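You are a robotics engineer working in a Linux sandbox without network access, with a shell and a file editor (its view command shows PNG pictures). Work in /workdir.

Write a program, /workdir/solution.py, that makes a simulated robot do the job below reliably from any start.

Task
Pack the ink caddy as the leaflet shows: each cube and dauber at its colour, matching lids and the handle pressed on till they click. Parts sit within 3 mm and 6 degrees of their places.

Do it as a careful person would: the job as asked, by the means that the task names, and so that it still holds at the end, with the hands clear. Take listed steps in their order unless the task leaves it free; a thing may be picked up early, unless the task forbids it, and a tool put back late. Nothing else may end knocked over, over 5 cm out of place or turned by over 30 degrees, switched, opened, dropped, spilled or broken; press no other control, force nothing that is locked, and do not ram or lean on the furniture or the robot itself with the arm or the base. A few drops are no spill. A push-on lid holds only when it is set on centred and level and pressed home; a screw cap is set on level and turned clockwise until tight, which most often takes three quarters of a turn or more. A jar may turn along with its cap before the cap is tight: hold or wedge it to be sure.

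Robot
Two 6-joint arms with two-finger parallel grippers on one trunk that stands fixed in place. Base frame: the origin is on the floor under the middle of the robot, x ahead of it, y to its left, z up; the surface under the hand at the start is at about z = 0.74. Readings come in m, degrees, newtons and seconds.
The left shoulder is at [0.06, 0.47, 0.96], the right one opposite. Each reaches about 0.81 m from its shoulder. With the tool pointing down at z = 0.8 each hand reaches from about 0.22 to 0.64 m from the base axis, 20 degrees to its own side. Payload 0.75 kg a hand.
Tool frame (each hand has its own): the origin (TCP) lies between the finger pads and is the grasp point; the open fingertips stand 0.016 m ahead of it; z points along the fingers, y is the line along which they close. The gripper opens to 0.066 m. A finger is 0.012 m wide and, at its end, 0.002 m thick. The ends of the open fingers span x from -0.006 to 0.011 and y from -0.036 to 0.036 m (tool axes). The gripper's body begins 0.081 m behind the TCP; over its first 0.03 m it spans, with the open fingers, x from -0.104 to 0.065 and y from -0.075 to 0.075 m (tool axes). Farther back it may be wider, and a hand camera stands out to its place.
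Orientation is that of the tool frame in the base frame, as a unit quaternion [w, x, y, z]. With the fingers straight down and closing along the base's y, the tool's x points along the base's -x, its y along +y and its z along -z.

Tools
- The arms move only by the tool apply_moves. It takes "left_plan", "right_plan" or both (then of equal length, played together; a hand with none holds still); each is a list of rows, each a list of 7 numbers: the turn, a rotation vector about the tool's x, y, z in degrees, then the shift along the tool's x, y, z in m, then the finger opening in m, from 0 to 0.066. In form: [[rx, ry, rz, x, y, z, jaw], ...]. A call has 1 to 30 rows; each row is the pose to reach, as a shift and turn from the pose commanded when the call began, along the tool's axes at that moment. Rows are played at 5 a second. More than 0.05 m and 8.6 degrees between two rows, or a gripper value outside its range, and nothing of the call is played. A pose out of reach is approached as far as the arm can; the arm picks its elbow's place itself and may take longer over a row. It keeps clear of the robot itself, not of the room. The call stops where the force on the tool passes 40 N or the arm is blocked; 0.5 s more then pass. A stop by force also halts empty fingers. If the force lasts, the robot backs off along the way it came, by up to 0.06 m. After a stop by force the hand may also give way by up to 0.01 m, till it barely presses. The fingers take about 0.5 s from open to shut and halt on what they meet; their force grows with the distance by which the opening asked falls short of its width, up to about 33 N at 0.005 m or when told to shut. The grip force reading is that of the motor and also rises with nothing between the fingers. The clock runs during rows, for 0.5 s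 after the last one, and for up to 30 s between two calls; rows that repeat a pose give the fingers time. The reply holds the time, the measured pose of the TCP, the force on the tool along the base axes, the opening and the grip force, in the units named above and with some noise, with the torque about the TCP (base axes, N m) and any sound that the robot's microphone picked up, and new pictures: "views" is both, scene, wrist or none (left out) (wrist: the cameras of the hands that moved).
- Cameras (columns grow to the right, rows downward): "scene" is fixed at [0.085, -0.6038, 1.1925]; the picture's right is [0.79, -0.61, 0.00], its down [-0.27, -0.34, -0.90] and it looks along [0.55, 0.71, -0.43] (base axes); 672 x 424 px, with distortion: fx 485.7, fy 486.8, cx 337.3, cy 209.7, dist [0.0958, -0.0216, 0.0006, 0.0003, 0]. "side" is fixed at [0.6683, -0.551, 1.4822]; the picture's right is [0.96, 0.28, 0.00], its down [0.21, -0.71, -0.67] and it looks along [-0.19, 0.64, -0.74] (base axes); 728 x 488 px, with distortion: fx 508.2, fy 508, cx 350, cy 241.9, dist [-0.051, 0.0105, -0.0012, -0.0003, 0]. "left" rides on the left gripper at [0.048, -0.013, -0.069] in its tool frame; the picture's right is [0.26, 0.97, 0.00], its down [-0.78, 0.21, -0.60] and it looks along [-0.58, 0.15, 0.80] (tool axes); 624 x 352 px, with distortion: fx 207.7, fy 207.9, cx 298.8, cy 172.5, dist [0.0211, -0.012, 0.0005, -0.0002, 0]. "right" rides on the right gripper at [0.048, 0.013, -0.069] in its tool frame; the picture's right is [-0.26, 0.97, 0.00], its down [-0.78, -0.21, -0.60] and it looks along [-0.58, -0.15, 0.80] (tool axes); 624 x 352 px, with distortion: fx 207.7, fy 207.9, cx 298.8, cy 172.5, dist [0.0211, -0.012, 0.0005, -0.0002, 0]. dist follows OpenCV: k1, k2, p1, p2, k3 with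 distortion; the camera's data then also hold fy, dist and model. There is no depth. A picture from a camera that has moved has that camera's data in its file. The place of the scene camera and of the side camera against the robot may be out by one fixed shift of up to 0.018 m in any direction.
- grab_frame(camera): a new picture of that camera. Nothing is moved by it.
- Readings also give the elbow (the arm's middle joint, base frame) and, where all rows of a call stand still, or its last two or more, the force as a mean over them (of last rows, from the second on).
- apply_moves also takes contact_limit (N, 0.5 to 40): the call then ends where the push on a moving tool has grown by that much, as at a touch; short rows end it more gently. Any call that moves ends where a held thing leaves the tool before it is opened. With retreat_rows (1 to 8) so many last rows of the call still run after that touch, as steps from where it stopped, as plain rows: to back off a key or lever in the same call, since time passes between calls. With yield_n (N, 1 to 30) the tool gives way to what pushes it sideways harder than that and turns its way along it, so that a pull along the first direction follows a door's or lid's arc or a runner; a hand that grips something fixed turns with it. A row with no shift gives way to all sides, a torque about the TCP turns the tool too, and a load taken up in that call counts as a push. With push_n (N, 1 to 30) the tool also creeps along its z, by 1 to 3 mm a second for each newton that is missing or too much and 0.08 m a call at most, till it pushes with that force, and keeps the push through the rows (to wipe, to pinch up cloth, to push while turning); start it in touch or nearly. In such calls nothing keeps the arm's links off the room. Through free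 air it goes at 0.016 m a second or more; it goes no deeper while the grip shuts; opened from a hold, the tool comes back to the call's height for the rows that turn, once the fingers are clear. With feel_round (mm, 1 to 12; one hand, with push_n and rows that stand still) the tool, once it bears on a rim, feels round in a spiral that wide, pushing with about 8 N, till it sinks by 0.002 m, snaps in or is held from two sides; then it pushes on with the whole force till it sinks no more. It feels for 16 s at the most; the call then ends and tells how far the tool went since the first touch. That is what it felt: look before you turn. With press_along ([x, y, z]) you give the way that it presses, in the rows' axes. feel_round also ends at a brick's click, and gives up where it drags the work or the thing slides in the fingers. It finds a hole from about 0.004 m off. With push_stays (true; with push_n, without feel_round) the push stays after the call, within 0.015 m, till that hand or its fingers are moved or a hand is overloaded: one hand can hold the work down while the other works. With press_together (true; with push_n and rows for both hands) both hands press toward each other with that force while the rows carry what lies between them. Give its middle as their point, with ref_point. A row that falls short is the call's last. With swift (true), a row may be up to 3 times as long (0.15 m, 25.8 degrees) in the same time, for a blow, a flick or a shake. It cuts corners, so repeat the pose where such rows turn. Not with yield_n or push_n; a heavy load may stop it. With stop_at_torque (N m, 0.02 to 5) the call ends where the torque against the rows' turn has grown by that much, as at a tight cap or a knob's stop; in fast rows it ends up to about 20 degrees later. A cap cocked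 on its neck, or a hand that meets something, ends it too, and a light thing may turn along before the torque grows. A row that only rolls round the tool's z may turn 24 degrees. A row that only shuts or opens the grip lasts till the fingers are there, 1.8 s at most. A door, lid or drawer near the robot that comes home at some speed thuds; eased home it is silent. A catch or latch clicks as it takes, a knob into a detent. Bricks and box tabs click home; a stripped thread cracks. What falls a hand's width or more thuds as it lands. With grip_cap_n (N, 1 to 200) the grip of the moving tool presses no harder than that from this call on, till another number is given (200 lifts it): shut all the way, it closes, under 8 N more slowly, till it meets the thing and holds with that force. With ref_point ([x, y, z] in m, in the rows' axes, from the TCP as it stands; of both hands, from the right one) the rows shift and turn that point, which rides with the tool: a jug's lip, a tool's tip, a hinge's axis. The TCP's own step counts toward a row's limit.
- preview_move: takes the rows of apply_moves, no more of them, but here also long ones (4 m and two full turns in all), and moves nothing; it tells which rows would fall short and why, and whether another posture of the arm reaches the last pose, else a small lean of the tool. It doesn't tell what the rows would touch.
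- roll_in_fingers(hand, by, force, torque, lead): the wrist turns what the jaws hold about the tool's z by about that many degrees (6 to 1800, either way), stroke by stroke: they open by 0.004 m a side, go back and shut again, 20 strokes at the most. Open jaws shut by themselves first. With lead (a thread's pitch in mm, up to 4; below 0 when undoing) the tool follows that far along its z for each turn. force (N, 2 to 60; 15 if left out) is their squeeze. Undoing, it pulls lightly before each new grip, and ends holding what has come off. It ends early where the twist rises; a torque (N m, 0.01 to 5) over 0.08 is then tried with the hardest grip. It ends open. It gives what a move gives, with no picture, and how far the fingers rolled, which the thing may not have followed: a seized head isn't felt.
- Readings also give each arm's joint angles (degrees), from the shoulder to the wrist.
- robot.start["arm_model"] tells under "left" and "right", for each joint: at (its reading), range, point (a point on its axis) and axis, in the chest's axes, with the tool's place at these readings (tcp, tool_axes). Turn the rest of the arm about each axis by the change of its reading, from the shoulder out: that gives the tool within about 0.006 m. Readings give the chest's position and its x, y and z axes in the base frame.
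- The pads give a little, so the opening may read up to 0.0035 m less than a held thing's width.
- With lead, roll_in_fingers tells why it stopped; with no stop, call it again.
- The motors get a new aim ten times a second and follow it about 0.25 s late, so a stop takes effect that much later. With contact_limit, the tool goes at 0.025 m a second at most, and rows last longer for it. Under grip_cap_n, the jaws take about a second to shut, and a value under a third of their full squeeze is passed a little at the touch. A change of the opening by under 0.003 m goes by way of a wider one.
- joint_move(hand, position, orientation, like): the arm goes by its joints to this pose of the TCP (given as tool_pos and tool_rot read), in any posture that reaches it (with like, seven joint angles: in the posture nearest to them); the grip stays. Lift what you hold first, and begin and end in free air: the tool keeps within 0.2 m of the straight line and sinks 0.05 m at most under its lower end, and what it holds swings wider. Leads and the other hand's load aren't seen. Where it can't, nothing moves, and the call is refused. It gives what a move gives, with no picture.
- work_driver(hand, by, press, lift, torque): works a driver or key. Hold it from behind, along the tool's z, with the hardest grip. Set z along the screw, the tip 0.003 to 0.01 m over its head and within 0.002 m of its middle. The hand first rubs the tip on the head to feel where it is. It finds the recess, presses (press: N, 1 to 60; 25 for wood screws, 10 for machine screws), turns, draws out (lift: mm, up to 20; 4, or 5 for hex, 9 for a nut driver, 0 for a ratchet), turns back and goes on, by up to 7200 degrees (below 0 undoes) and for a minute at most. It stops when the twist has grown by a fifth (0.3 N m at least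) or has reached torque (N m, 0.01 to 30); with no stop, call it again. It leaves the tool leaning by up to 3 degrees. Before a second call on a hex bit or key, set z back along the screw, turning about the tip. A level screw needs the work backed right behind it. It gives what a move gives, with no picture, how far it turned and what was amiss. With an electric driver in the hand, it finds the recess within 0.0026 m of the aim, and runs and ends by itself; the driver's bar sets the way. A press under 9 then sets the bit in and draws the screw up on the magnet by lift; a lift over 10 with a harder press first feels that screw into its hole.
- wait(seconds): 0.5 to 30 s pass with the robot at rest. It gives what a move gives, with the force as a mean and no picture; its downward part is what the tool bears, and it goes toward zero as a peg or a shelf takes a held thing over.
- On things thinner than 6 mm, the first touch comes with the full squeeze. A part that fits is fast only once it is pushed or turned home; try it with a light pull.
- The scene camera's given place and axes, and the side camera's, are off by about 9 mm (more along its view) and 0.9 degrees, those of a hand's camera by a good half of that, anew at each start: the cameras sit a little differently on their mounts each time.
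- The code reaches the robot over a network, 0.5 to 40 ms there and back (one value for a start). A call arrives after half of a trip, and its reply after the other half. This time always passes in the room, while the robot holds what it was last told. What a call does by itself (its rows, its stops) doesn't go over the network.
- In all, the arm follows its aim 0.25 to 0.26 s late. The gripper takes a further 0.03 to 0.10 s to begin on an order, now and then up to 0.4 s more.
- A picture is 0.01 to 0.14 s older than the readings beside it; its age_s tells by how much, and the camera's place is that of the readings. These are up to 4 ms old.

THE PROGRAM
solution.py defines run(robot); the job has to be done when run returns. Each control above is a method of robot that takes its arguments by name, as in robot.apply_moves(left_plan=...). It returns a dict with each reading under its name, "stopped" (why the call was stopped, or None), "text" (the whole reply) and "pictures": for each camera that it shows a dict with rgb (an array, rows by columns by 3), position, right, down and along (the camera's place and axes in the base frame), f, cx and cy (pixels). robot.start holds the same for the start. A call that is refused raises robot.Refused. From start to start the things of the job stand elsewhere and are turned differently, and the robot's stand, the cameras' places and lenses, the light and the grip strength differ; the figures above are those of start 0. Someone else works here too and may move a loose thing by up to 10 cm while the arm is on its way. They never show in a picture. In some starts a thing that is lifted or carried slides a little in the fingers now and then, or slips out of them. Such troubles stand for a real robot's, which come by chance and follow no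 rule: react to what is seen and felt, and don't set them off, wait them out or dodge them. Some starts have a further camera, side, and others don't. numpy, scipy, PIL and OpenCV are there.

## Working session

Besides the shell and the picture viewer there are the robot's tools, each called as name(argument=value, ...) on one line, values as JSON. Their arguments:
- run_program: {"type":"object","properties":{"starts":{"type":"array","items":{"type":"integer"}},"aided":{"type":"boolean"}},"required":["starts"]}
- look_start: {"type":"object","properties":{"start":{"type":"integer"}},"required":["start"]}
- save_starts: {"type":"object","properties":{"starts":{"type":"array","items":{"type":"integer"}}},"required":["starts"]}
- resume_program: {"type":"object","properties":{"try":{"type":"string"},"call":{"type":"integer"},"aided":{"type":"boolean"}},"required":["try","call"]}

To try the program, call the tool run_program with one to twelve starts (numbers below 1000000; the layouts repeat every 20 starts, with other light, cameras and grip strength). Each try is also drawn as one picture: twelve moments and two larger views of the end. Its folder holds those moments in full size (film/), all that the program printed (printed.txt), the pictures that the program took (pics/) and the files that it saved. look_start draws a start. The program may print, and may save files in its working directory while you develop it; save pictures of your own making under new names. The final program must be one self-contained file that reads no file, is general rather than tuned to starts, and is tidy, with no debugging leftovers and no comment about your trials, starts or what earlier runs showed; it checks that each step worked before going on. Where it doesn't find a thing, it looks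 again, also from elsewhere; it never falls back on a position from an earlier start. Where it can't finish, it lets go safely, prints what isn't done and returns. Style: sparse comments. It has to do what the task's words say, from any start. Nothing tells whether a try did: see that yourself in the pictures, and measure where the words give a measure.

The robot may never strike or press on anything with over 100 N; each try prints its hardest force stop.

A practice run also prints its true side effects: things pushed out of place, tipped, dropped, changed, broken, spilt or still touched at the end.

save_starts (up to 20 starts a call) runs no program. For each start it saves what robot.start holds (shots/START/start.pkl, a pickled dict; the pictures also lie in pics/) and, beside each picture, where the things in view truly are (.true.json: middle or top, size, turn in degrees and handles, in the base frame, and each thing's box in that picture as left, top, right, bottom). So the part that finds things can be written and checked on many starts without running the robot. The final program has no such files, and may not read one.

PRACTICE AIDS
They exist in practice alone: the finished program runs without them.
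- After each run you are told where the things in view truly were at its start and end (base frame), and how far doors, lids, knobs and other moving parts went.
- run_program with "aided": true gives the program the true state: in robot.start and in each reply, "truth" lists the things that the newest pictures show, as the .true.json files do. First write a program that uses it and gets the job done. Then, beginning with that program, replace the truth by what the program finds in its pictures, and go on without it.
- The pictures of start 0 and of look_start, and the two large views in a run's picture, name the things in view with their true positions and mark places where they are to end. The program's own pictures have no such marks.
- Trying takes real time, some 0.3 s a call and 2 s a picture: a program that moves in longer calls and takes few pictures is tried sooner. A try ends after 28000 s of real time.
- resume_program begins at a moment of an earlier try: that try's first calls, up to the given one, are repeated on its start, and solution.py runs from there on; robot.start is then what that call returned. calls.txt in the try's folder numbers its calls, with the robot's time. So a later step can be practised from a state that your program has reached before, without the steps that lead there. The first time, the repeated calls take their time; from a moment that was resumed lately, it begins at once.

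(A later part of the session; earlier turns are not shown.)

```bash
cd /workdir && cat src/h_scene.py src/e_calibration.py
```

```text
# ---------------------------------------------------------------- what is where

JITTER = np.r_[np.zeros((1, 6)), np.random.default_rng(0).normal(size=(120, 6))]
HALO = unit(np.array([way for way in itertools.product((-1, -0.4, 0.4, 1), repeat=3) if max(map(abs, way)) == 1]))
HALO /= abs(HALO).max(1, keepdims=True)
WORKTOP, STAND = Box(shift(0.5, 0, TABLE - 0.05), (0.6, 0.9, 0.05)), Box(shift(0, 0, 0.8), (0.168, 0.7, 0.035))
WAYS = rz(rad(range(0, 360, 45)))[:, :2, 0]
FOUND, SURE = 0.3, 0.45


def top_of(boxes, points, grow=0.0):
    """Height of the highest of these upright boxes at each point, or of the table."""
    height = np.full(points.shape[:-1], TABLE)
    for box in boxes:
        inside = abs((points - box.pose[:3, 3]) @ box.pose[:3, :2]) < box.half[:2] + grow
        height = np.maximum(height, (inside[..., 0] & inside[..., 1]) * (box.pose[2, 3] + box.half[2]))
    return height


def better(*finds):
    return max(finds, key=lambda find: find[1])


class Scene:
    """Where everything was last seen."""

    def __init__(self):
        self.mats, self.handle = both_mats(), Handle()
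        self.cubes, self.lids, self.daubers = ([kind(colour) for colour in HUES] for kind in (Cube, Lid, Dauber))
        self.steps = [self.cubes, self.lids, self.daubers, [self.handle]]
        self.parts = sum(self.steps, [])
        self.caddy = self.leaflet = None

    def floors(self):
        return [mat.felt.placed(mat.pose) for mat in self.mats.values() if mat.pose is not None]

    def holders(self):
        holders = [box.placed(mat.pose) for mat in self.mats.values() if mat.pose is not None for box in mat.holders]
        return holders + [box.placed(self.caddy) for box in CADDY_BOXES if self.caddy is not None]

    def things(self, but=None, lost_too=False):
        parts = [part for part in self.parts if part is not but and part.pose is not None and (lost_too or not part.lost)]
        return [box for part in parts for box in part.solids(part.pose)]

    def obstacles(self, but=None):
        leaflet = [] if self.leaflet is None else [LEAFLET.placed(self.leaflet)]
        return [STAND, *leaflet, *self.holders(), *self.things(but, lost_too=True)]

    def assign(self, slots):
        self.handle.place, self.handle.marking = shift(z=DECK), CADDY_BOXES[0]
        for cube, lid, dauber in zip(self.cubes, self.lids, self.daubers):
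            slot = slots[cube.colour]
            cube.place, lid.place = shift(*pocket(slot)), shift(*pocket(slot, POCKET_FLOOR + 14.4 * MM))
            dauber.place = shift(*hole(slot, DECK))
            cube.marking = lid.marking = dauber.marking = block(17, 38, 20, 39, 56 * slot[0], 41 * slot[1])

    def put_caddy(self, pose):
        self.caddy = flat(*pose[:2, 3], yaw_of(pose))
        for part in self.parts:
            if part.packed:
                part.pose = self.caddy @ part.place

    def note_packed(self, part):
        part.pose, part.lost, part.packed = self.caddy @ part.place, False, True

    def follow_caddy(self, view, screens=()):
        """The caddy's pose as this view has it."""
        screens = [*self.screens(None, self.caddy), *screens]
        best = Fit(None)
        for step in [(0, 0), *(5 * MM * WAYS), *(11 * MM * WAYS)]:
            fit = fit_pose([view], caddy_edges, self.caddy @ shift(*step), spread(1.5, 4), (8, 6, 4, 3, 2, 2), screens)
            best = max(best, fit, key=lambda fit: fit.share * (fit.count > 20))
            if best.share > 0.62:
                break
        if best.share < 0.52:
            raise CaddyLost("the caddy is not where it was")
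        self.put_caddy(best.pose)
        return best.pose

    def likeness(self, part, poses, views):
        """How well the colours in the views agree with the part at each pose, from 0 to 1, and how much of it is in view."""
        halo = apply(part.painted.pose, HALO * (part.painted.half + 3.5 * MM))
        groups = [(spots[:, :3], spots[:, 3:], shade or part.shade) for shade, spots in part.skin.items()]
        score, shown = 1, []
        for spots, normals, shade in groups + [(halo, None, part.shade)]:
            points = apply(poses, spots)
            bare = 1 if normals is None else points[..., 2] > top_of(self.holders(), points, -2 * MM) - MM
            agreed = weights = seen = np.zeros(len(poses))
            for view in views:
                pixels = view.project(points)
                free = view.usable(pixels)
                if not free.any():
                    continue
                eye = (view.pose[:3, 3] - poses[:, None, :3, 3]) @ poses[:, :3, :3]
                value = view.has(shade, pixels)
                if normals is None:
                    excused = part.marking.placed(self.caddy).hides(2 * points - view.pose[:3, 3], view.pose[:3, 3])
                    value, facing = np.maximum(1 - value, 0.85 * excused), ~part.tinged.hides(2 * spots - eye, eye, 2.5 * MM)
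                else:
                    facing = np.maximum((unit(eye - spots) * normals) @ np.ones(3) - 0.15, 0)
                weight, nearness = facing * bare * free, (0.15 / norm(eye[:, 0], axis=1)) ** 2
                seen = np.maximum(seen, weight.sum(1) / (facing.sum(1) + 1e-6))
                agreed, weights = agreed + nearness * (weight * value).sum(1), weights + nearness * weight.sum(1)
            score = score * ((agreed + 0.1) / (weights + 0.2)) ** (2 if normals is None else 1 if shade == part.shade else 0.5)
            shown.append(seen)
        return score, shown[0]

    def resting(self, part, turns, view, pixel):
        """Poses with these turns in which the part rests on something and its paint shows at the pixel."""
        centre, levels = part.painted.pose[:3, 3], TABLE + np.array([[0], [MAT], [DECK], [SPINE]])
        hull = apply(frame(turns), part.hull - centre)
        lowest = hull[np.arange(len(turns)), hull[..., 2].argmin(1)]
        middles = view.on_plane(pixel, levels - lowest[:, 2])
        caddy = [box.placed(self.caddy) for box in CADDY_BOXES]
        floor, top = top_of(self.floors(), middles + lowest, -6 * MM), top_of(self.floors() + caddy, middles + lowest, 6 * MM)
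        poses = frame(turns, middles - turns @ centre)[(floor < levels + 2 * MM) & (top > levels - 2 * MM)]
        return poses

    def unrest(self, part, poses):
        """How far the part would be from resting at each pose: sunk into something, or unsupported on one side."""
        points = apply(poses, part.crust)
        aside = (points - apply(poses, [part.height / 2 * Z]))[..., :2] @ WAYS.T > -4 * MM
        upright = poses[:, 2, 2, None] > 0.99
        clear = np.min([box.distance(points) for box in [WORKTOP, *self.floors()]], 0)
        for box in self.holders():
            clear = np.minimum(clear, np.where(upright, abs(box.distance(points)), box.distance(points)))
        for box in self.things(part):
            if box.distance(poses[:, :3, 3]).min() < 0.05:
                clear = np.minimum(clear, box.distance(points))
        least = clear.min(1)
        return np.where(aside, clear[..., None], 1).min(1).max(1) - least + np.maximum(abs(least) - 2.5 * MM, 0)

    def possible(self, part, poses):
        """No part is inside another or behind the leaflet, only an upright one can be inside a holder, and most lie the right way up."""
        core, page = apply(poses, np.outer([0.15, 0.5, 0.85], part.height * Z)), LEAFLET.placed(self.leaflet)
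        free = (poses[:, 2, 2] > 0.9) | (np.min([box.distance(core) for box in self.holders()], (0, 2)) > MM)
        free &= ~page.hides(core[:, 1] - 6 * MM * X, core[:, 1] - 0.3 * self.leaflet[:3, 0])
        for box in self.things(part):
            free &= box.distance(core[:, 1]) > -MM
        usual = np.where(poses[:, 2, 2] > (-0.5 if part.round else 0.5), 1, 0.5)
        return free * usual * (0.5 + 0.5 / (1 + (self.unrest(part, poses) / (3 * MM)) ** 4))

    def merit(self, part, poses, views):
        likeness, shown = self.likeness(part, poses, views)
        looks, merit = likeness * np.minimum(shown / 0.8, 1), np.zeros(len(poses))
        best = np.argsort(-looks)[:20]
        merit[best] = looks[best] * self.possible(part, poses[best])
        return merit

    def screens(self, part, pose):
        """The boxes that may hide some of a thing."""
        boxes = self.things(part) + self.holders() if part else self.things(lost_too=True)
        return [box for box in boxes if box.distance(pose[:3, 3]) < (0.08 if part else 0.15)]

    def refit(self, part, guess, views):
        """Fits a guessed pose to the colours and then to the edges; a level part stays level. Gives the pose and how good it is."""
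        pose, level, centre = guess, not 0.04 < abs(guess[2, 2]) < 0.999, part.painted.pose[:3, 3]
        for scale in (1, 0.4):
            steps = JITTER * scale * spread([0, 0, 6], [3.5, 3.5, 0]) * part.looseness
            turns = rz(steps[:, 2]) @ pose[:3, :3]
            poses = frame(turns, apply(pose, centre) + steps[:, 3:] - turns @ centre)
            pose = poses[(self.likeness(part, poses, views)[0] - 0.01 * norm(JITTER, axis=1)).argmax()]
        sigma = spread([0.5, 0.5, 8], [3, 3, 1.5]) if level else spread(15, [3, 3, 2.5])
        fits = [part.fit(views, start, shift(*apply(start, centre)), sigma, self.screens(part, start)) for start in (guess, pose)]
        merits = self.merit(part, np.array([fit.pose for fit in fits]), views)
        return better(*[(part.like(fit.pose, guess), min(2 * merit, np.sqrt(merit), 1.5 * (1 - fit.hidden) ** 2) * fit.share * (1 if level else 0.9))
                        for fit, merit in zip(fits, merits)])

    def seats(self, part):
        """Poses in which a holder would keep the part, or in which it may be stuck."""
        stand = [self.mats["right"].pose @ frame(rz(np.pi / 2), SOCKETS[0].pose[0, 3] * X + MAT * Z)] * (part is self.handle)
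        rack = [self.mats["left"].pose @ shift(*spot[:2], MAT) for spot in RACK_HOLES] * part.round
        askew = self.caddy @ part.place @ frame(tilted([15], range(0, 360, 45), [0]), part.depth / 2 * Z)
        return [*stand, *rack, self.caddy @ part.place, *(askew if part.handled else [])]

    def shown(self, part, pose, view):
        return self.likeness(part, pose[None], [view])[1][0] > 0.5

    def find(self, part, views, around=(0, 0, 0), within=np.inf):
        """Searches the views for the part, or only so near to a spot. Gives the best pose and how good it is."""
        patches, twins = [], [box for twin in self.parts if twin is not part and twin.colour == part.colour and not twin.lost
                              for box in twin.solids(twin.pose)]
        for view, shade in itertools.product(views, {part.colour or part.shade, part.shade}):
            for pixel, area in view.patches(shade):
                spot, eye = view.on_plane(pixel, TABLE + 0.02), view.pose[:3, 3]
                size = np.sqrt(area) * norm(spot - eye) / view.focal[0] / part.width
                printed = LEAFLET.placed(self.leaflet).hides(view.on_plane(pixel, TABLE + 0.06), eye)
                taken = any(box.hides(view.on_plane(pixel, TABLE), eye) for box in twins)
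                if 0.3 < size < 3 and norm(spot - eye) < 0.45 and norm((spot - around)[:2]) < within and not (printed or taken):
                    patches.append((view, pixel))
        best, groups = (None, 0), [[] for _ in part.attitudes + part.mishaps * part.handled]
        groups[0] += [seat for seat in self.seats(part) if norm((seat[:3, 3] - around)[:2]) < within]
        for guesses, turns in zip(groups, part.attitudes + part.mishaps):
            for view, pixel in patches:
                poses = self.resting(part, turns, view, pixel)
                if len(poses):
                    guesses += list(poses[np.argsort(-self.merit(part, poses, [view]))[:3]])
            scores = self.merit(part, np.array(guesses), views) if guesses else []
            for score, guess in sorted(zip(scores, guesses), key=lambda pair: -pair[0])[:3]:
                if score > max(0.4 * best[1], 0.03):
                    close = sorted(views, key=lambda view: norm((view.pose - guess)[:3, 3]) - self.shown(part, guess, view))
                    best = better(best, self.refit(part, guess, close[:3]))
        return best

    def trace(self, part, guess, views, within):
        """The part's pose, at or within a distance of a guess, and how good it is."""
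        pose, score = self.refit(part, guess, views)
        if score < 0.8:
            other, rival = self.find(part, views, guess[:3, 3], within)
            if rival > 1.1 * score:
                return part.like(other, guess), rival
        return pose, score

    def update(self, view, focus):
        """Follows a part and the loose parts around it."""
        spot = focus.middle
        pose, score = self.trace(focus, focus.pose, [view], 0.14)
        focus.pose, focus.lost = (pose, False) if score > FOUND else (focus.pose, True)
        for part in self.parts:
            distance = 0.1 if part.lost else norm(part.middle - spot)
            if not (part is focus or part.packed) and distance < 0.18:
                near = distance < 0.09 and self.shown(part, part.pose, view)
                pose, score = self.trace(part, part.pose, [view], 0.05) if near else self.find(part, [view], spot, 0.08)
                if score > SURE:
                    part.pose, part.lost = pose, False

    def seated(self, part, view, caddy):
        """Whether the view, which has the caddy at this pose, shows the part in its place; None where that is hidden or glares."""
        goal, eye, spots = caddy @ part.place, view.pose[:3, 3], part.skin[None]
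        screens, points = self.screens(part, goal), apply(goal, spots[:, :3])
        facing = np.maximum((unit(eye - points) * (spots[:, 3:] @ goal[:3, :3].T)).sum(1) - 0.15, 0)
        hidden = np.any([box.hides(points, eye, np.clip(box.distance(points).min() / 4 - MM, -MM, 4 * MM)) for box in screens], 0)
        agreed, glare = view.has(part.shade, view.project(points)), sample(view.rgb, view.project(points)).max(1) > 242
        weights = facing * view.shows(points) * ~hidden * np.maximum(agreed, ~glare)
        fit = part.fit([view], goal, goal, spread(2.5, 2), screens)
        distance, angle = apart(goal, part.like(fit.pose, goal))
        if weights.sum() <= 0.5 * facing.sum():
            return None
        return bool(fit.share * np.average(agreed, weights=weights) > 0.34 and distance < 3 * MM and angle < 4)
# ---------------------------------------------------------------- calibration

def whitening(fit, floor):
    covariance = np.linalg.inv(fit.information + np.diag(spread(10, 50) ** -2.0)) + np.diag(floor ** 2)
    return np.linalg.cholesky(np.linalg.inv(covariance)).T


class Calibration:
    """Joint offsets, hand shifts and camera mounts of both arms, from sightings of the fingers, the caddy and the mats."""

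    def __init__(self):
        self.errors = {hand: np.zeros(15) for hand in SIDE}
        self.mounts = {hand: nominal_mount(hand) for hand in SIDE}
        self.fingers, self.whites, self.sightings, self.places = {}, {}, [], {}

    def tool(self, hand, q):
        return forward(hand, q + self.errors[hand][:6]) @ shift(*self.errors[hand][6:9])

    def joints(self, hand, T):
        return wrap(inverse(hand, T @ shift(*-self.errors[hand][6:9])) - self.errors[hand][:6])

    def place(self, view):
        view.tool = self.tool(view.hand, view.q)
        view.pose, view.white = view.tool @ self.mounts[view.hand], self.whites.get(view.hand)

    def add_fingers(self, hand, fit):
        self.fingers[hand] = fit.pose, whitening(fit, spread(0.15, 0.2))
        self.mounts[hand] = inv(fit.pose)

    def add_sighting(self, mark, view, fit):
        """Notes the sight of a thing that lies flat on the table, and has not moved since it was seen under this mark."""
        self.places.setdefault(mark, np.r_[fit.pose[:2, 3], yaw_of(fit.pose)])
        self.sightings.append((view.hand, view.q, inv(view.pose) @ fit.pose, whitening(fit, spread(0.15, 0.5)), mark))

    def pose_of(self, mark):
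        return flat(*self.places[mark])

    def solve(self):
        def take(x):
            self.errors, self.places = dict(zip(SIDE, x[:30].reshape(2, 15))), dict(zip(self.places, x[30:].reshape(-1, 3)))
            self.mounts = {hand: twist(self.errors[hand][9:]) @ inv(self.fingers[hand][0]) for hand in SIDE}

        def misses(x):
            take(x)
            rows = [weight @ twist_of(inv(self.tool(hand, q) @ self.mounts[hand] @ seen) @ self.pose_of(mark))
                    for hand, q, seen, weight, mark in self.sightings]
            for hand, error in self.errors.items():
                rows += [error[:6] / rad([1.5, 0.8, 0.8, 3, 2, 3]), error[6:9] / (3 * MM), self.fingers[hand][1] @ error[9:]]
            return np.concatenate(rows)

        start = np.concatenate([*self.errors.values(), *self.places.values()])
        take(least_squares(misses, start, loss="soft_l1", f_scale=2, x_scale=0.01, ftol=1e-3).x)
```

```bash
cd /workdir && cat src/a_geometry.py src/b_vision.py
```

```text
"""Packs the ink caddy in the leaflet's order: cubes, lids, daubers, handle.

The caddy is drawn into reach of both arms. All poses come from fitting the edges of
simple models to the wrist pictures; the caddy also serves to calibrate the arms.
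"""
import itertools
from contextlib import suppress

import cv2
import numpy as np
from scipy.optimize import least_squares, linear_sum_assignment
from scipy.spatial.transform import Rotation

rad, deg, norm = np.radians, np.degrees, np.linalg.norm
MM = 0.001
X, Y, Z = np.eye(3)
CORNERS = np.array(list(itertools.product((-1, 1), repeat=3)))
TABLE = 0.74


# ---------------------------------------------------------------- geometry

def frame(R=np.eye(3), p=(0, 0, 0)):
    """A pose, or a stack of poses."""
    T = np.zeros((*np.broadcast_shapes(np.shape(R)[:-2], np.shape(p)[:-1]), 4, 4))
    T[..., :3, :3], T[..., :3, 3], T[..., 3, 3] = R, p, 1
    return T


def shift(x=0, y=0, z=0):
    return frame(p=(x, y, z))


def inv(T):
    R = T[..., :3, :3].swapaxes(-1, -2)
    return frame(R, -(R @ T[..., :3, 3:])[..., 0])


def apply(T, points):
    if T.ndim > 2:
        return points @ T[..., :3, :3].swapaxes(-1, -2) + T[..., None, :3, 3]
    return np.asarray(points) @ T[:3, :3].T + T[:3, 3]


def moved(T, step):
    return frame(T[..., :3, :3], T[..., :3, 3] + step)


def about(axis):
    """The function that gives the rotations about this axis."""
    cross = np.cross(np.eye(3), axis)

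    def rotation(angle):
        angle = np.asarray(angle)[..., None, None]
        return np.eye(3) + np.sin(angle) * cross + (1 - np.cos(angle)) * (cross @ cross)
    return rotation


ry, rz = about(Y), about(Z)


def turn(vector):
    return cv2.Rodrigues(np.asarray(vector, float))[0]


def turn_of(R):
    return Rotation.from_matrix(R).as_rotvec()


def twist(x):
    return frame(turn(x[:3]), x[3:6])


def twist_of(T):
    return np.r_[turn_of(T[:3, :3]), T[:3, 3]]


def apart(A, B):
    """The distance between two poses, and the angle in degrees."""
    change = twist_of(inv(A) @ B)
    return norm(change[3:]), deg(norm(change[:3]))


def flat(x, y, yaw=0.0, z=TABLE):
    return frame(rz(yaw), (x, y, z))


def yaw_of(T):
    return np.arctan2(T[1, 0], T[0, 0])


def tilt_of(T):
    return deg(np.arccos(np.clip(T[2, 2], -1, 1)))


def unit(v):
    v = np.asarray(v, float)
    return v / np.sqrt(v * v @ np.ones((v.shape[-1], 1)) + 1e-24)


def largest(v):
    return np.maximum(np.maximum(v[..., 0], v[..., 1]), v[..., 2])


def wrap(angle, period=2 * np.pi):
    return (angle + period / 2) % period - period / 2


def spread(degrees, millimetres):
    """Standard deviations of a twist."""
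    return np.r_[rad(np.broadcast_to(degrees, 3)), MM * np.broadcast_to(millimetres, 3)]


def pointing(position, heading=0.0, lean=0.0):
    """Tool pose with the fingers down, leaning by so many degrees toward the heading."""
    return frame(rz(rad(heading)) @ ry(np.pi - rad(lean)), position)


class Box:
    def __init__(self, pose, half):
        self.pose, self.half = pose, np.asarray(half, float)

    def placed(self, T):
        return Box(T @ self.pose, self.half)

    def distance(self, points):
        beyond = abs((points - self.pose[:3, 3]) @ self.pose[:3, :3]) - self.half
        return np.sqrt(np.maximum(beyond, 0) ** 2 @ np.ones(3)) + np.minimum(largest(beyond), 0)

    def hides(self, points, eye, margin=0.0):
        """Whether the box lies between each point and the eye."""
        start = (points - self.pose[:3, 3]) @ self.pose[:3, :3]
        way = (eye - points) @ self.pose[:3, :3] + 1e-12
        middle, span = -start / way, (self.half + margin) / abs(way)
        enter, leave = largest(middle - span), -largest(-middle - span)
        return (enter < leave) & (leave > 0) & (enter < 1)

    def crust(self, step):
        """Points on the surface, at most a step apart."""
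        grid = np.stack(np.meshgrid(*[np.linspace(-1, 1, int(2 * half / step) + 2) for half in self.half]), -1).reshape(-1, 3)
        return apply(self.pose, grid[abs(grid).max(1) == 1] * self.half)

    @property
    def corners(self):
        return apply(self.pose, CORNERS * self.half)


def block(half_x, half_y, bottom, top, x=0.0, y=0.0):
    """An upright box, given in millimetres."""
    return Box(shift(x * MM, y * MM, (bottom + top) / 2 * MM), np.array([half_x, half_y, (top - bottom) / 2]) * MM)


# ---------------------------------------------------------------- kinematics

SIDE = {"left": 1, "right": -1}
UPPER_ARM, BEND, FOREARM, HAND = np.hypot(0.0596, 0.3), np.arctan2(0.0596, 0.3), 0.3, 0.1997
LOWEST, HIGHEST = rad([-170, -60, 26, -120, 9, -168]), rad([170, 68, 150, 120, 120, 168])


def shoulder(hand):
    return np.array([0.06, 0.47 * SIDE[hand], 0.96])


def bearing(hand, spot):
    x, y, _ = spot - shoulder(hand)
    return deg(np.arctan2(y, x))


def forward(hand, q):
    s = -SIDE[hand]
    waist = rz(s * q[0])
    forearm = waist @ ry(q[1] + q[2])
    R = forearm @ rz(s * q[3]) @ ry(q[4]) @ rz(s * q[5])
    upper = waist @ ry(q[1] + BEND)[:, 2] * UPPER_ARM
    return frame(R, shoulder(hand) + upper + forearm[:, 2] * FOREARM + R[:, 2] * HAND)


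def inverse(hand, T):
    """Joint angles for tool poses; beyond reach, those of the nearly stretched arm."""
    s = -SIDE[hand]
    x, y, z = np.moveaxis(T[..., :3, 3] - T[..., :3, 2] * HAND - shoulder(hand), -1, 0)
    c = np.clip((x * x + y * y + z * z - UPPER_ARM ** 2 - FOREARM ** 2) / (2 * UPPER_ARM * FOREARM), -1, 0.985)
    bend, waist = np.arccos(c), np.arctan2(y, x)
    upper = np.arctan2(np.hypot(x, y), z) - np.arctan2(FOREARM * np.sin(bend), UPPER_ARM + FOREARM * c)
    M = (rz(waist) @ ry(upper + bend)).swapaxes(-1, -2) @ T[..., :3, :3]
    return np.stack([s * waist, upper - BEND, bend + BEND, s * np.arctan2(M[..., 1, 2], M[..., 0, 2]),
                     np.arccos(np.clip(M[..., 2, 2], -1, 1)), s * np.arctan2(M[..., 2, 1], -M[..., 2, 0])], -1)


def jacobian(hand, q):
    """Twist of the tool, in its own frame, for each joint."""
    back = inv(forward(hand, q))
    return np.array([twist_of(back @ forward(hand, q + step)) for step in np.eye(6) * 1e-6]).T / 1e-6


def joints_read(hand, reply):
    """Joint angles from both the joints' and the tool's readings."""
    q = rad(reply[f"{hand}_joint angles"])[[0, 1, 3, 4, 5, 6]]
    w, x, y, z = reply[f"{hand}_tool_rot"]
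    read = frame(Rotation.from_quat([x, y, z, w]).as_matrix(), reply[f"{hand}_tool_pos"])
    J = jacobian(hand, q) / spread(0.06, 0.1)[:, None]
    miss = twist_of(inv(forward(hand, q)) @ read) / spread(0.06, 0.1)
    return q + np.linalg.solve(J.T @ J + np.eye(6) / rad(0.045) ** 2, J.T @ miss)


def nominal_mount(hand):
    s = SIDE[hand]
    along = unit([-0.5756, 0.1522 * s, 0.8034])
    right = unit(np.cross(along, Z)) * np.sign(np.cross(along, Z)[1])
    return frame(np.c_[right, np.cross(along, right), along], (0.048, -0.013 * s, -0.069))


# ---------------------------------------------------------------- pictures and edge fitting

DARK = -np.ones(3) / np.sqrt(3)
HUES = {"red": (-5, 12, 0.36), "orange": (22, 6, 0.56), "yellow": (48, 10, 0.45),
        "green": (114, 24, 0.25), "blue": (217, 14, 0.35), "purple": (265, 18, 0.3)}

# ranges of hue, saturation and brightness, relative to the caddy's white
SHADES = {"walnut": (2, 36, 0.22, 0.8, 0.03, 0.75), "wood": (17, 52, 0.22, 0.63, 0.08, 9), "black": (-360, 360, -1, 2, -1, 0.38), "white": (-360, 360, -1, 0.16, 0.4, 9),
          "paper": (-360, 360, -1, 0.1, 0.5, 9), "table": (148, 202, 0.07, 0.3, 0.2, 9), "felt": (205, 260, 0.04, 0.25, 0.2, 0.75)}
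SHADES.update({name: (hue - by, hue + by, least, 2, 0.12, 9) for name, (hue, by, least) in HUES.items()})
SHADES.update({"pale " + name: (hue - by, hue + by + 5, 0.4 * least + 0.1, 2, 0.12, 9) for name, (hue, by, least) in HUES.items()})
GLARING = {"pale orange", "pale yellow"}


def sample(image, pixels):
    grid = np.asarray(pixels, np.float32)
    values = cv2.remap(image, grid.reshape(len(grid), -1, 2), None, cv2.INTER_LINEAR)
    return values.reshape(*grid.shape[:-1], *image.shape[2:])


class View:
    """An undistorted wrist picture, with the joint angles and the opening at which it was taken."""

    def __init__(self, picture, hand, q, opening):
        self.hand, self.q, self.opening = hand, q, opening
        self.focal = np.array([picture["f"], picture.get("fy", picture["f"])])
        self.middle = np.array([picture["cx"], picture["cy"]])
        rgb = cv2.GaussianBlur(np.float32(picture["rgb"]), (0, 0), 0.55)
        lens = np.array([[self.focal[0], 0, self.middle[0]], [0, self.focal[1], self.middle[1]], [0, 0, 1]])
        grid, _ = cv2.initUndistortRectifyMap(lens, np.float64(picture.get("dist", np.zeros(5))), None, lens, rgb.shape[1::-1], cv2.CV_32FC2)
        self.rgb = np.maximum(cv2.remap(rgb, grid, None, cv2.INTER_CUBIC, borderMode=cv2.BORDER_REPLICATE), 0)
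        self.free = 255 * np.uint8(((grid > 1) & (grid < np.array(rgb.shape[1::-1]) - 2)).all(2))
        self.pose = self.tool = self.white = None
        self.shades = {}

    def pixels(self, points):
        """Projects points given in the camera's frame."""
        return points[..., :2] / np.maximum(points[..., 2:], MM) * self.focal + self.middle

    def project(self, points):
        return self.pixels((points - self.pose[:3, 3]) @ self.pose[:3, :3])

    def on_plane(self, pixel, heights):
        ray = self.pose[:3, :3] @ np.r_[(pixel - self.middle) / self.focal, 1]
        return self.pose[:3, 3] + np.multiply.outer((heights - self.pose[2, 3]) / min(ray[2], -0.02), ray)

    def usable(self, pixels):
        return sample(self.free, pixels) > 252

    def shows(self, points):
        return self.usable(self.project(np.atleast_2d(points)))

    def shade(self, name):
        """How well each pixel has this colour, from 0 to 255."""
        if name not in self.shades:
            hue, saturation, value = cv2.split(cv2.cvtColor(self.rgb / np.float32(self.white), cv2.COLOR_RGB2HSV))
            hue[hue > 310] -= 360
            limits, degree = list(SHADES[name]), 255.0
            if name in GLARING:
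                glare = self.rgb[..., 0] > 249
                limits[:3] = limits[0] + 5 * glare, limits[1] + 15 * glare, limits[2] - 0.1 * glare
            for level, low, high, soft in zip((hue, saturation, value), limits[::2], limits[1::2], (4, 0.08, 0.1)):
                degree = degree * np.clip(0.5 + np.minimum(level - low, high - level) / soft, 0, 1)
            self.shades[name] = np.uint8(degree)
        return self.shades[name]

    def has(self, name, pixels):
        return sample(self.shade(name), pixels) / 255

    def patches(self, name):
        """Middle and area of each patch of this colour."""
        mask = np.uint8(self.shade(name) & self.free > 127)
        mask = cv2.morphologyEx(cv2.morphologyEx(mask, cv2.MORPH_CLOSE, np.ones((5, 5))), cv2.MORPH_OPEN, np.ones((3, 3)))
        _, _, stats, middles = cv2.connectedComponentsWithStats(mask)
        return list(zip(middles[1:], stats[1:, cv2.CC_STAT_AREA]))


def table_grid(cell):
    return np.meshgrid(np.arange(0.12, 0.9, cell), np.arange(-0.6, 0.7, cell))


def match_pattern(image, cell, pattern, size, yaws):
    """The best place of a pattern in a picture of the table from above, for each yaw; the best of these first."""
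    x, y = table_grid(cell)
    a, b = np.meshgrid(*[np.arange(-size, size + 1) * cell] * 2)
    matches = []
    for yaw in rad(yaws):
        kernel = pattern(a * np.cos(yaw) + b * np.sin(yaw), b * np.cos(yaw) - a * np.sin(yaw))
        score = cv2.filter2D(np.float32(image), -1, np.float32(kernel), borderType=cv2.BORDER_CONSTANT)
        best = np.unravel_index(score.argmax(), score.shape)
        matches.append((score[best], flat(x[best], y[best], yaw)))
    return [pose for _, pose in sorted(matches, key=lambda match: -match[0])]


def edge_rows(points, along, inward, contrast):
    """Edge samples: place, direction, the way to the inner side, and the colour step going in."""
    return np.concatenate(np.broadcast_arrays(*map(np.atleast_2d, (points, along, inward, contrast))), 1).astype(float)


def edges_at(T, edges):
    return edge_rows(apply(T, edges[:, :3]), edges[:, 3:6] @ T[:3, :3].T, edges[:, 6:9] @ T[:3, :3].T, edges[:, 9:])


def line_edge(a, b, inward, contrast, count):
    a, b = np.asarray(a, float), np.asarray(b, float)
    return edge_rows(a + (b - a) * ((np.arange(count) + 0.8) / (count + 0.6))[:, None], unit(b - a), inward, contrast)


def circle_edge(centre, radius, contrast, count=16):
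    a = np.arange(count) * 2 * np.pi / count
    out = np.c_[np.cos(a), np.sin(a), 0 * a]
    return edge_rows(centre + radius * out, np.cross(Z, out), -out, contrast)


def square_edges(centre, half_x, half_y, contrast, count):
    corners = centre + np.array([[1, 1, 0], [-1, 1, 0], [-1, -1, 0], [1, -1, 0]]) * [half_x, half_y, 0]
    return np.vstack([line_edge(a, b, unit(centre - (a + b) / 2), contrast, count)
                      for a, b in zip(corners, np.roll(corners, -1, 0))])


def match_edges(view, T, edges, reach):
    """Seeks each edge across its line. Gives which are in view, their normals, the place found and its strength."""
    points = apply(T, edges[:, :3])
    at = view.pixels(points)
    along = view.pixels(points + 1e-4 * edges[:, 3:6] @ T[:3, :3].T) - at
    inward = view.pixels(points + 1e-4 * edges[:, 6:9] @ T[:3, :3].T) - at
    normal = unit(along[:, ::-1] * [-1, 1])
    normal *= np.where((normal * inward).sum(1) < 0, -1, 1)[:, None]
    steps = np.arange(-reach - 1, reach + 1.1, 0.5)
    track = at[:, None] + normal[:, None] * steps[:, None]
    colours = sample(view.rgb, track)
    outer, inner = colours[:, :3].mean(1) + 20, colours[:, -3:].mean((1, 2))
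    gain = np.clip(110 / (inner + 10), 1, 3)[:, None] * outer.mean(1, keepdims=True) / outer
    level = (colours * (gain * edges[:, 9:])[:, None]).sum(2)
    free = view.usable(track)
    slope = level[:, 2:] - level[:, :-2]
    before, here, after = slope[:, :-2], slope[:, 1:-1], slope[:, 2:]
    peaks = (here >= before) & (here >= after) & (here > 2.5) & free[:, :-4] & free[:, 4:]
    merit = peaks * np.sqrt(np.maximum(here, 0)) * np.exp(-0.5 * (steps[2:-2] / (0.7 * reach)) ** 2)
    pick = np.arange(len(edges)), merit.argmax(1)
    a, b, c = before[pick], here[pick], after[pick]
    offset = steps[2:-2][pick[1]] + 0.25 * (a - c) / np.minimum(a - 2 * b + c, -1e-6)
    seen = free[:, len(steps) // 2] & (points[:, 2] > 0.015)
    return seen, normal, at + normal * offset[:, None], np.where(peaks[pick] & seen, b, 0)


class Fit:
    """A fitted pose, with the share and number of the model's visible edge samples that lie on real edges."""

    def __init__(self, pose, share=0.0, count=0.0, information=None, hidden=0.0):
        self.pose, self.share, self.count, self.information, self.hidden = pose, share, count, information, hidden


def fit_pose(views, model, pose, sigma, reaches=(6, 4, 3, 2, 2), others=(), prior=None):
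    """Refines a pose on the views. The model gives its edge samples for an eye in its own frame."""
    prior = inv(pose if prior is None else prior)
    fit = Fit(pose)
    for reach in reaches:
        rows, misses, strengths, visible, hidden = [], [], [], 0, 0
        for view in views:
            eye = view.pose[:3, 3]
            edges = model(apply(inv(pose), eye))
            for box in others:
                behind = box.hides(apply(pose, edges[:, :3]), eye, MM)
                edges, hidden = edges[~behind], hidden + behind.sum()
            if not len(edges):
                continue
            T = inv(view.pose) @ pose
            seen, normal, found, strength = match_edges(view, T, edges, reach)
            visible += seen.sum()
            use = strength > 0
            points, normal = edges[use, :3], normal[use]
            local = apply(T, points)
            at = view.pixels(local)
            by_shift = np.stack([((view.pixels(local + 1e-5 * T[:3, k]) - at) * normal).sum(1) for k in range(3)], 1) / 1e-5
            rows.append(np.c_[np.cross(points, by_shift), by_shift])
            misses.append(((found[use] - at) * normal).sum(1))
            strengths.append(np.minimum(strength[use] / 10, 1))
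        if sum(map(len, misses)) < 8:
            return Fit(pose)
        J, miss, strength = np.vstack(rows), np.concatenate(misses), np.concatenate(strengths)
        off, step = twist_of(prior @ pose), np.zeros(6)
        for scale in np.array([0.5, 0.3, 0.2, 0.2]) * reach:
            weight = strength / (1 + ((miss - J @ step) / scale) ** 2) ** 2 / (0.4 * reach) ** 2
            information = J.T @ (J * weight[:, None])
            step = np.linalg.solve(information + np.diag(sigma ** -2.0), J.T @ (weight * miss) - off / sigma ** 2)
        pose = pose @ twist(step)
        count = (strength * np.exp(-0.5 * ((miss - J @ step) / 0.7) ** 2)).sum()
        fit = Fit(pose, count / visible, count, information, hidden / (hidden + visible))
    return fit
```

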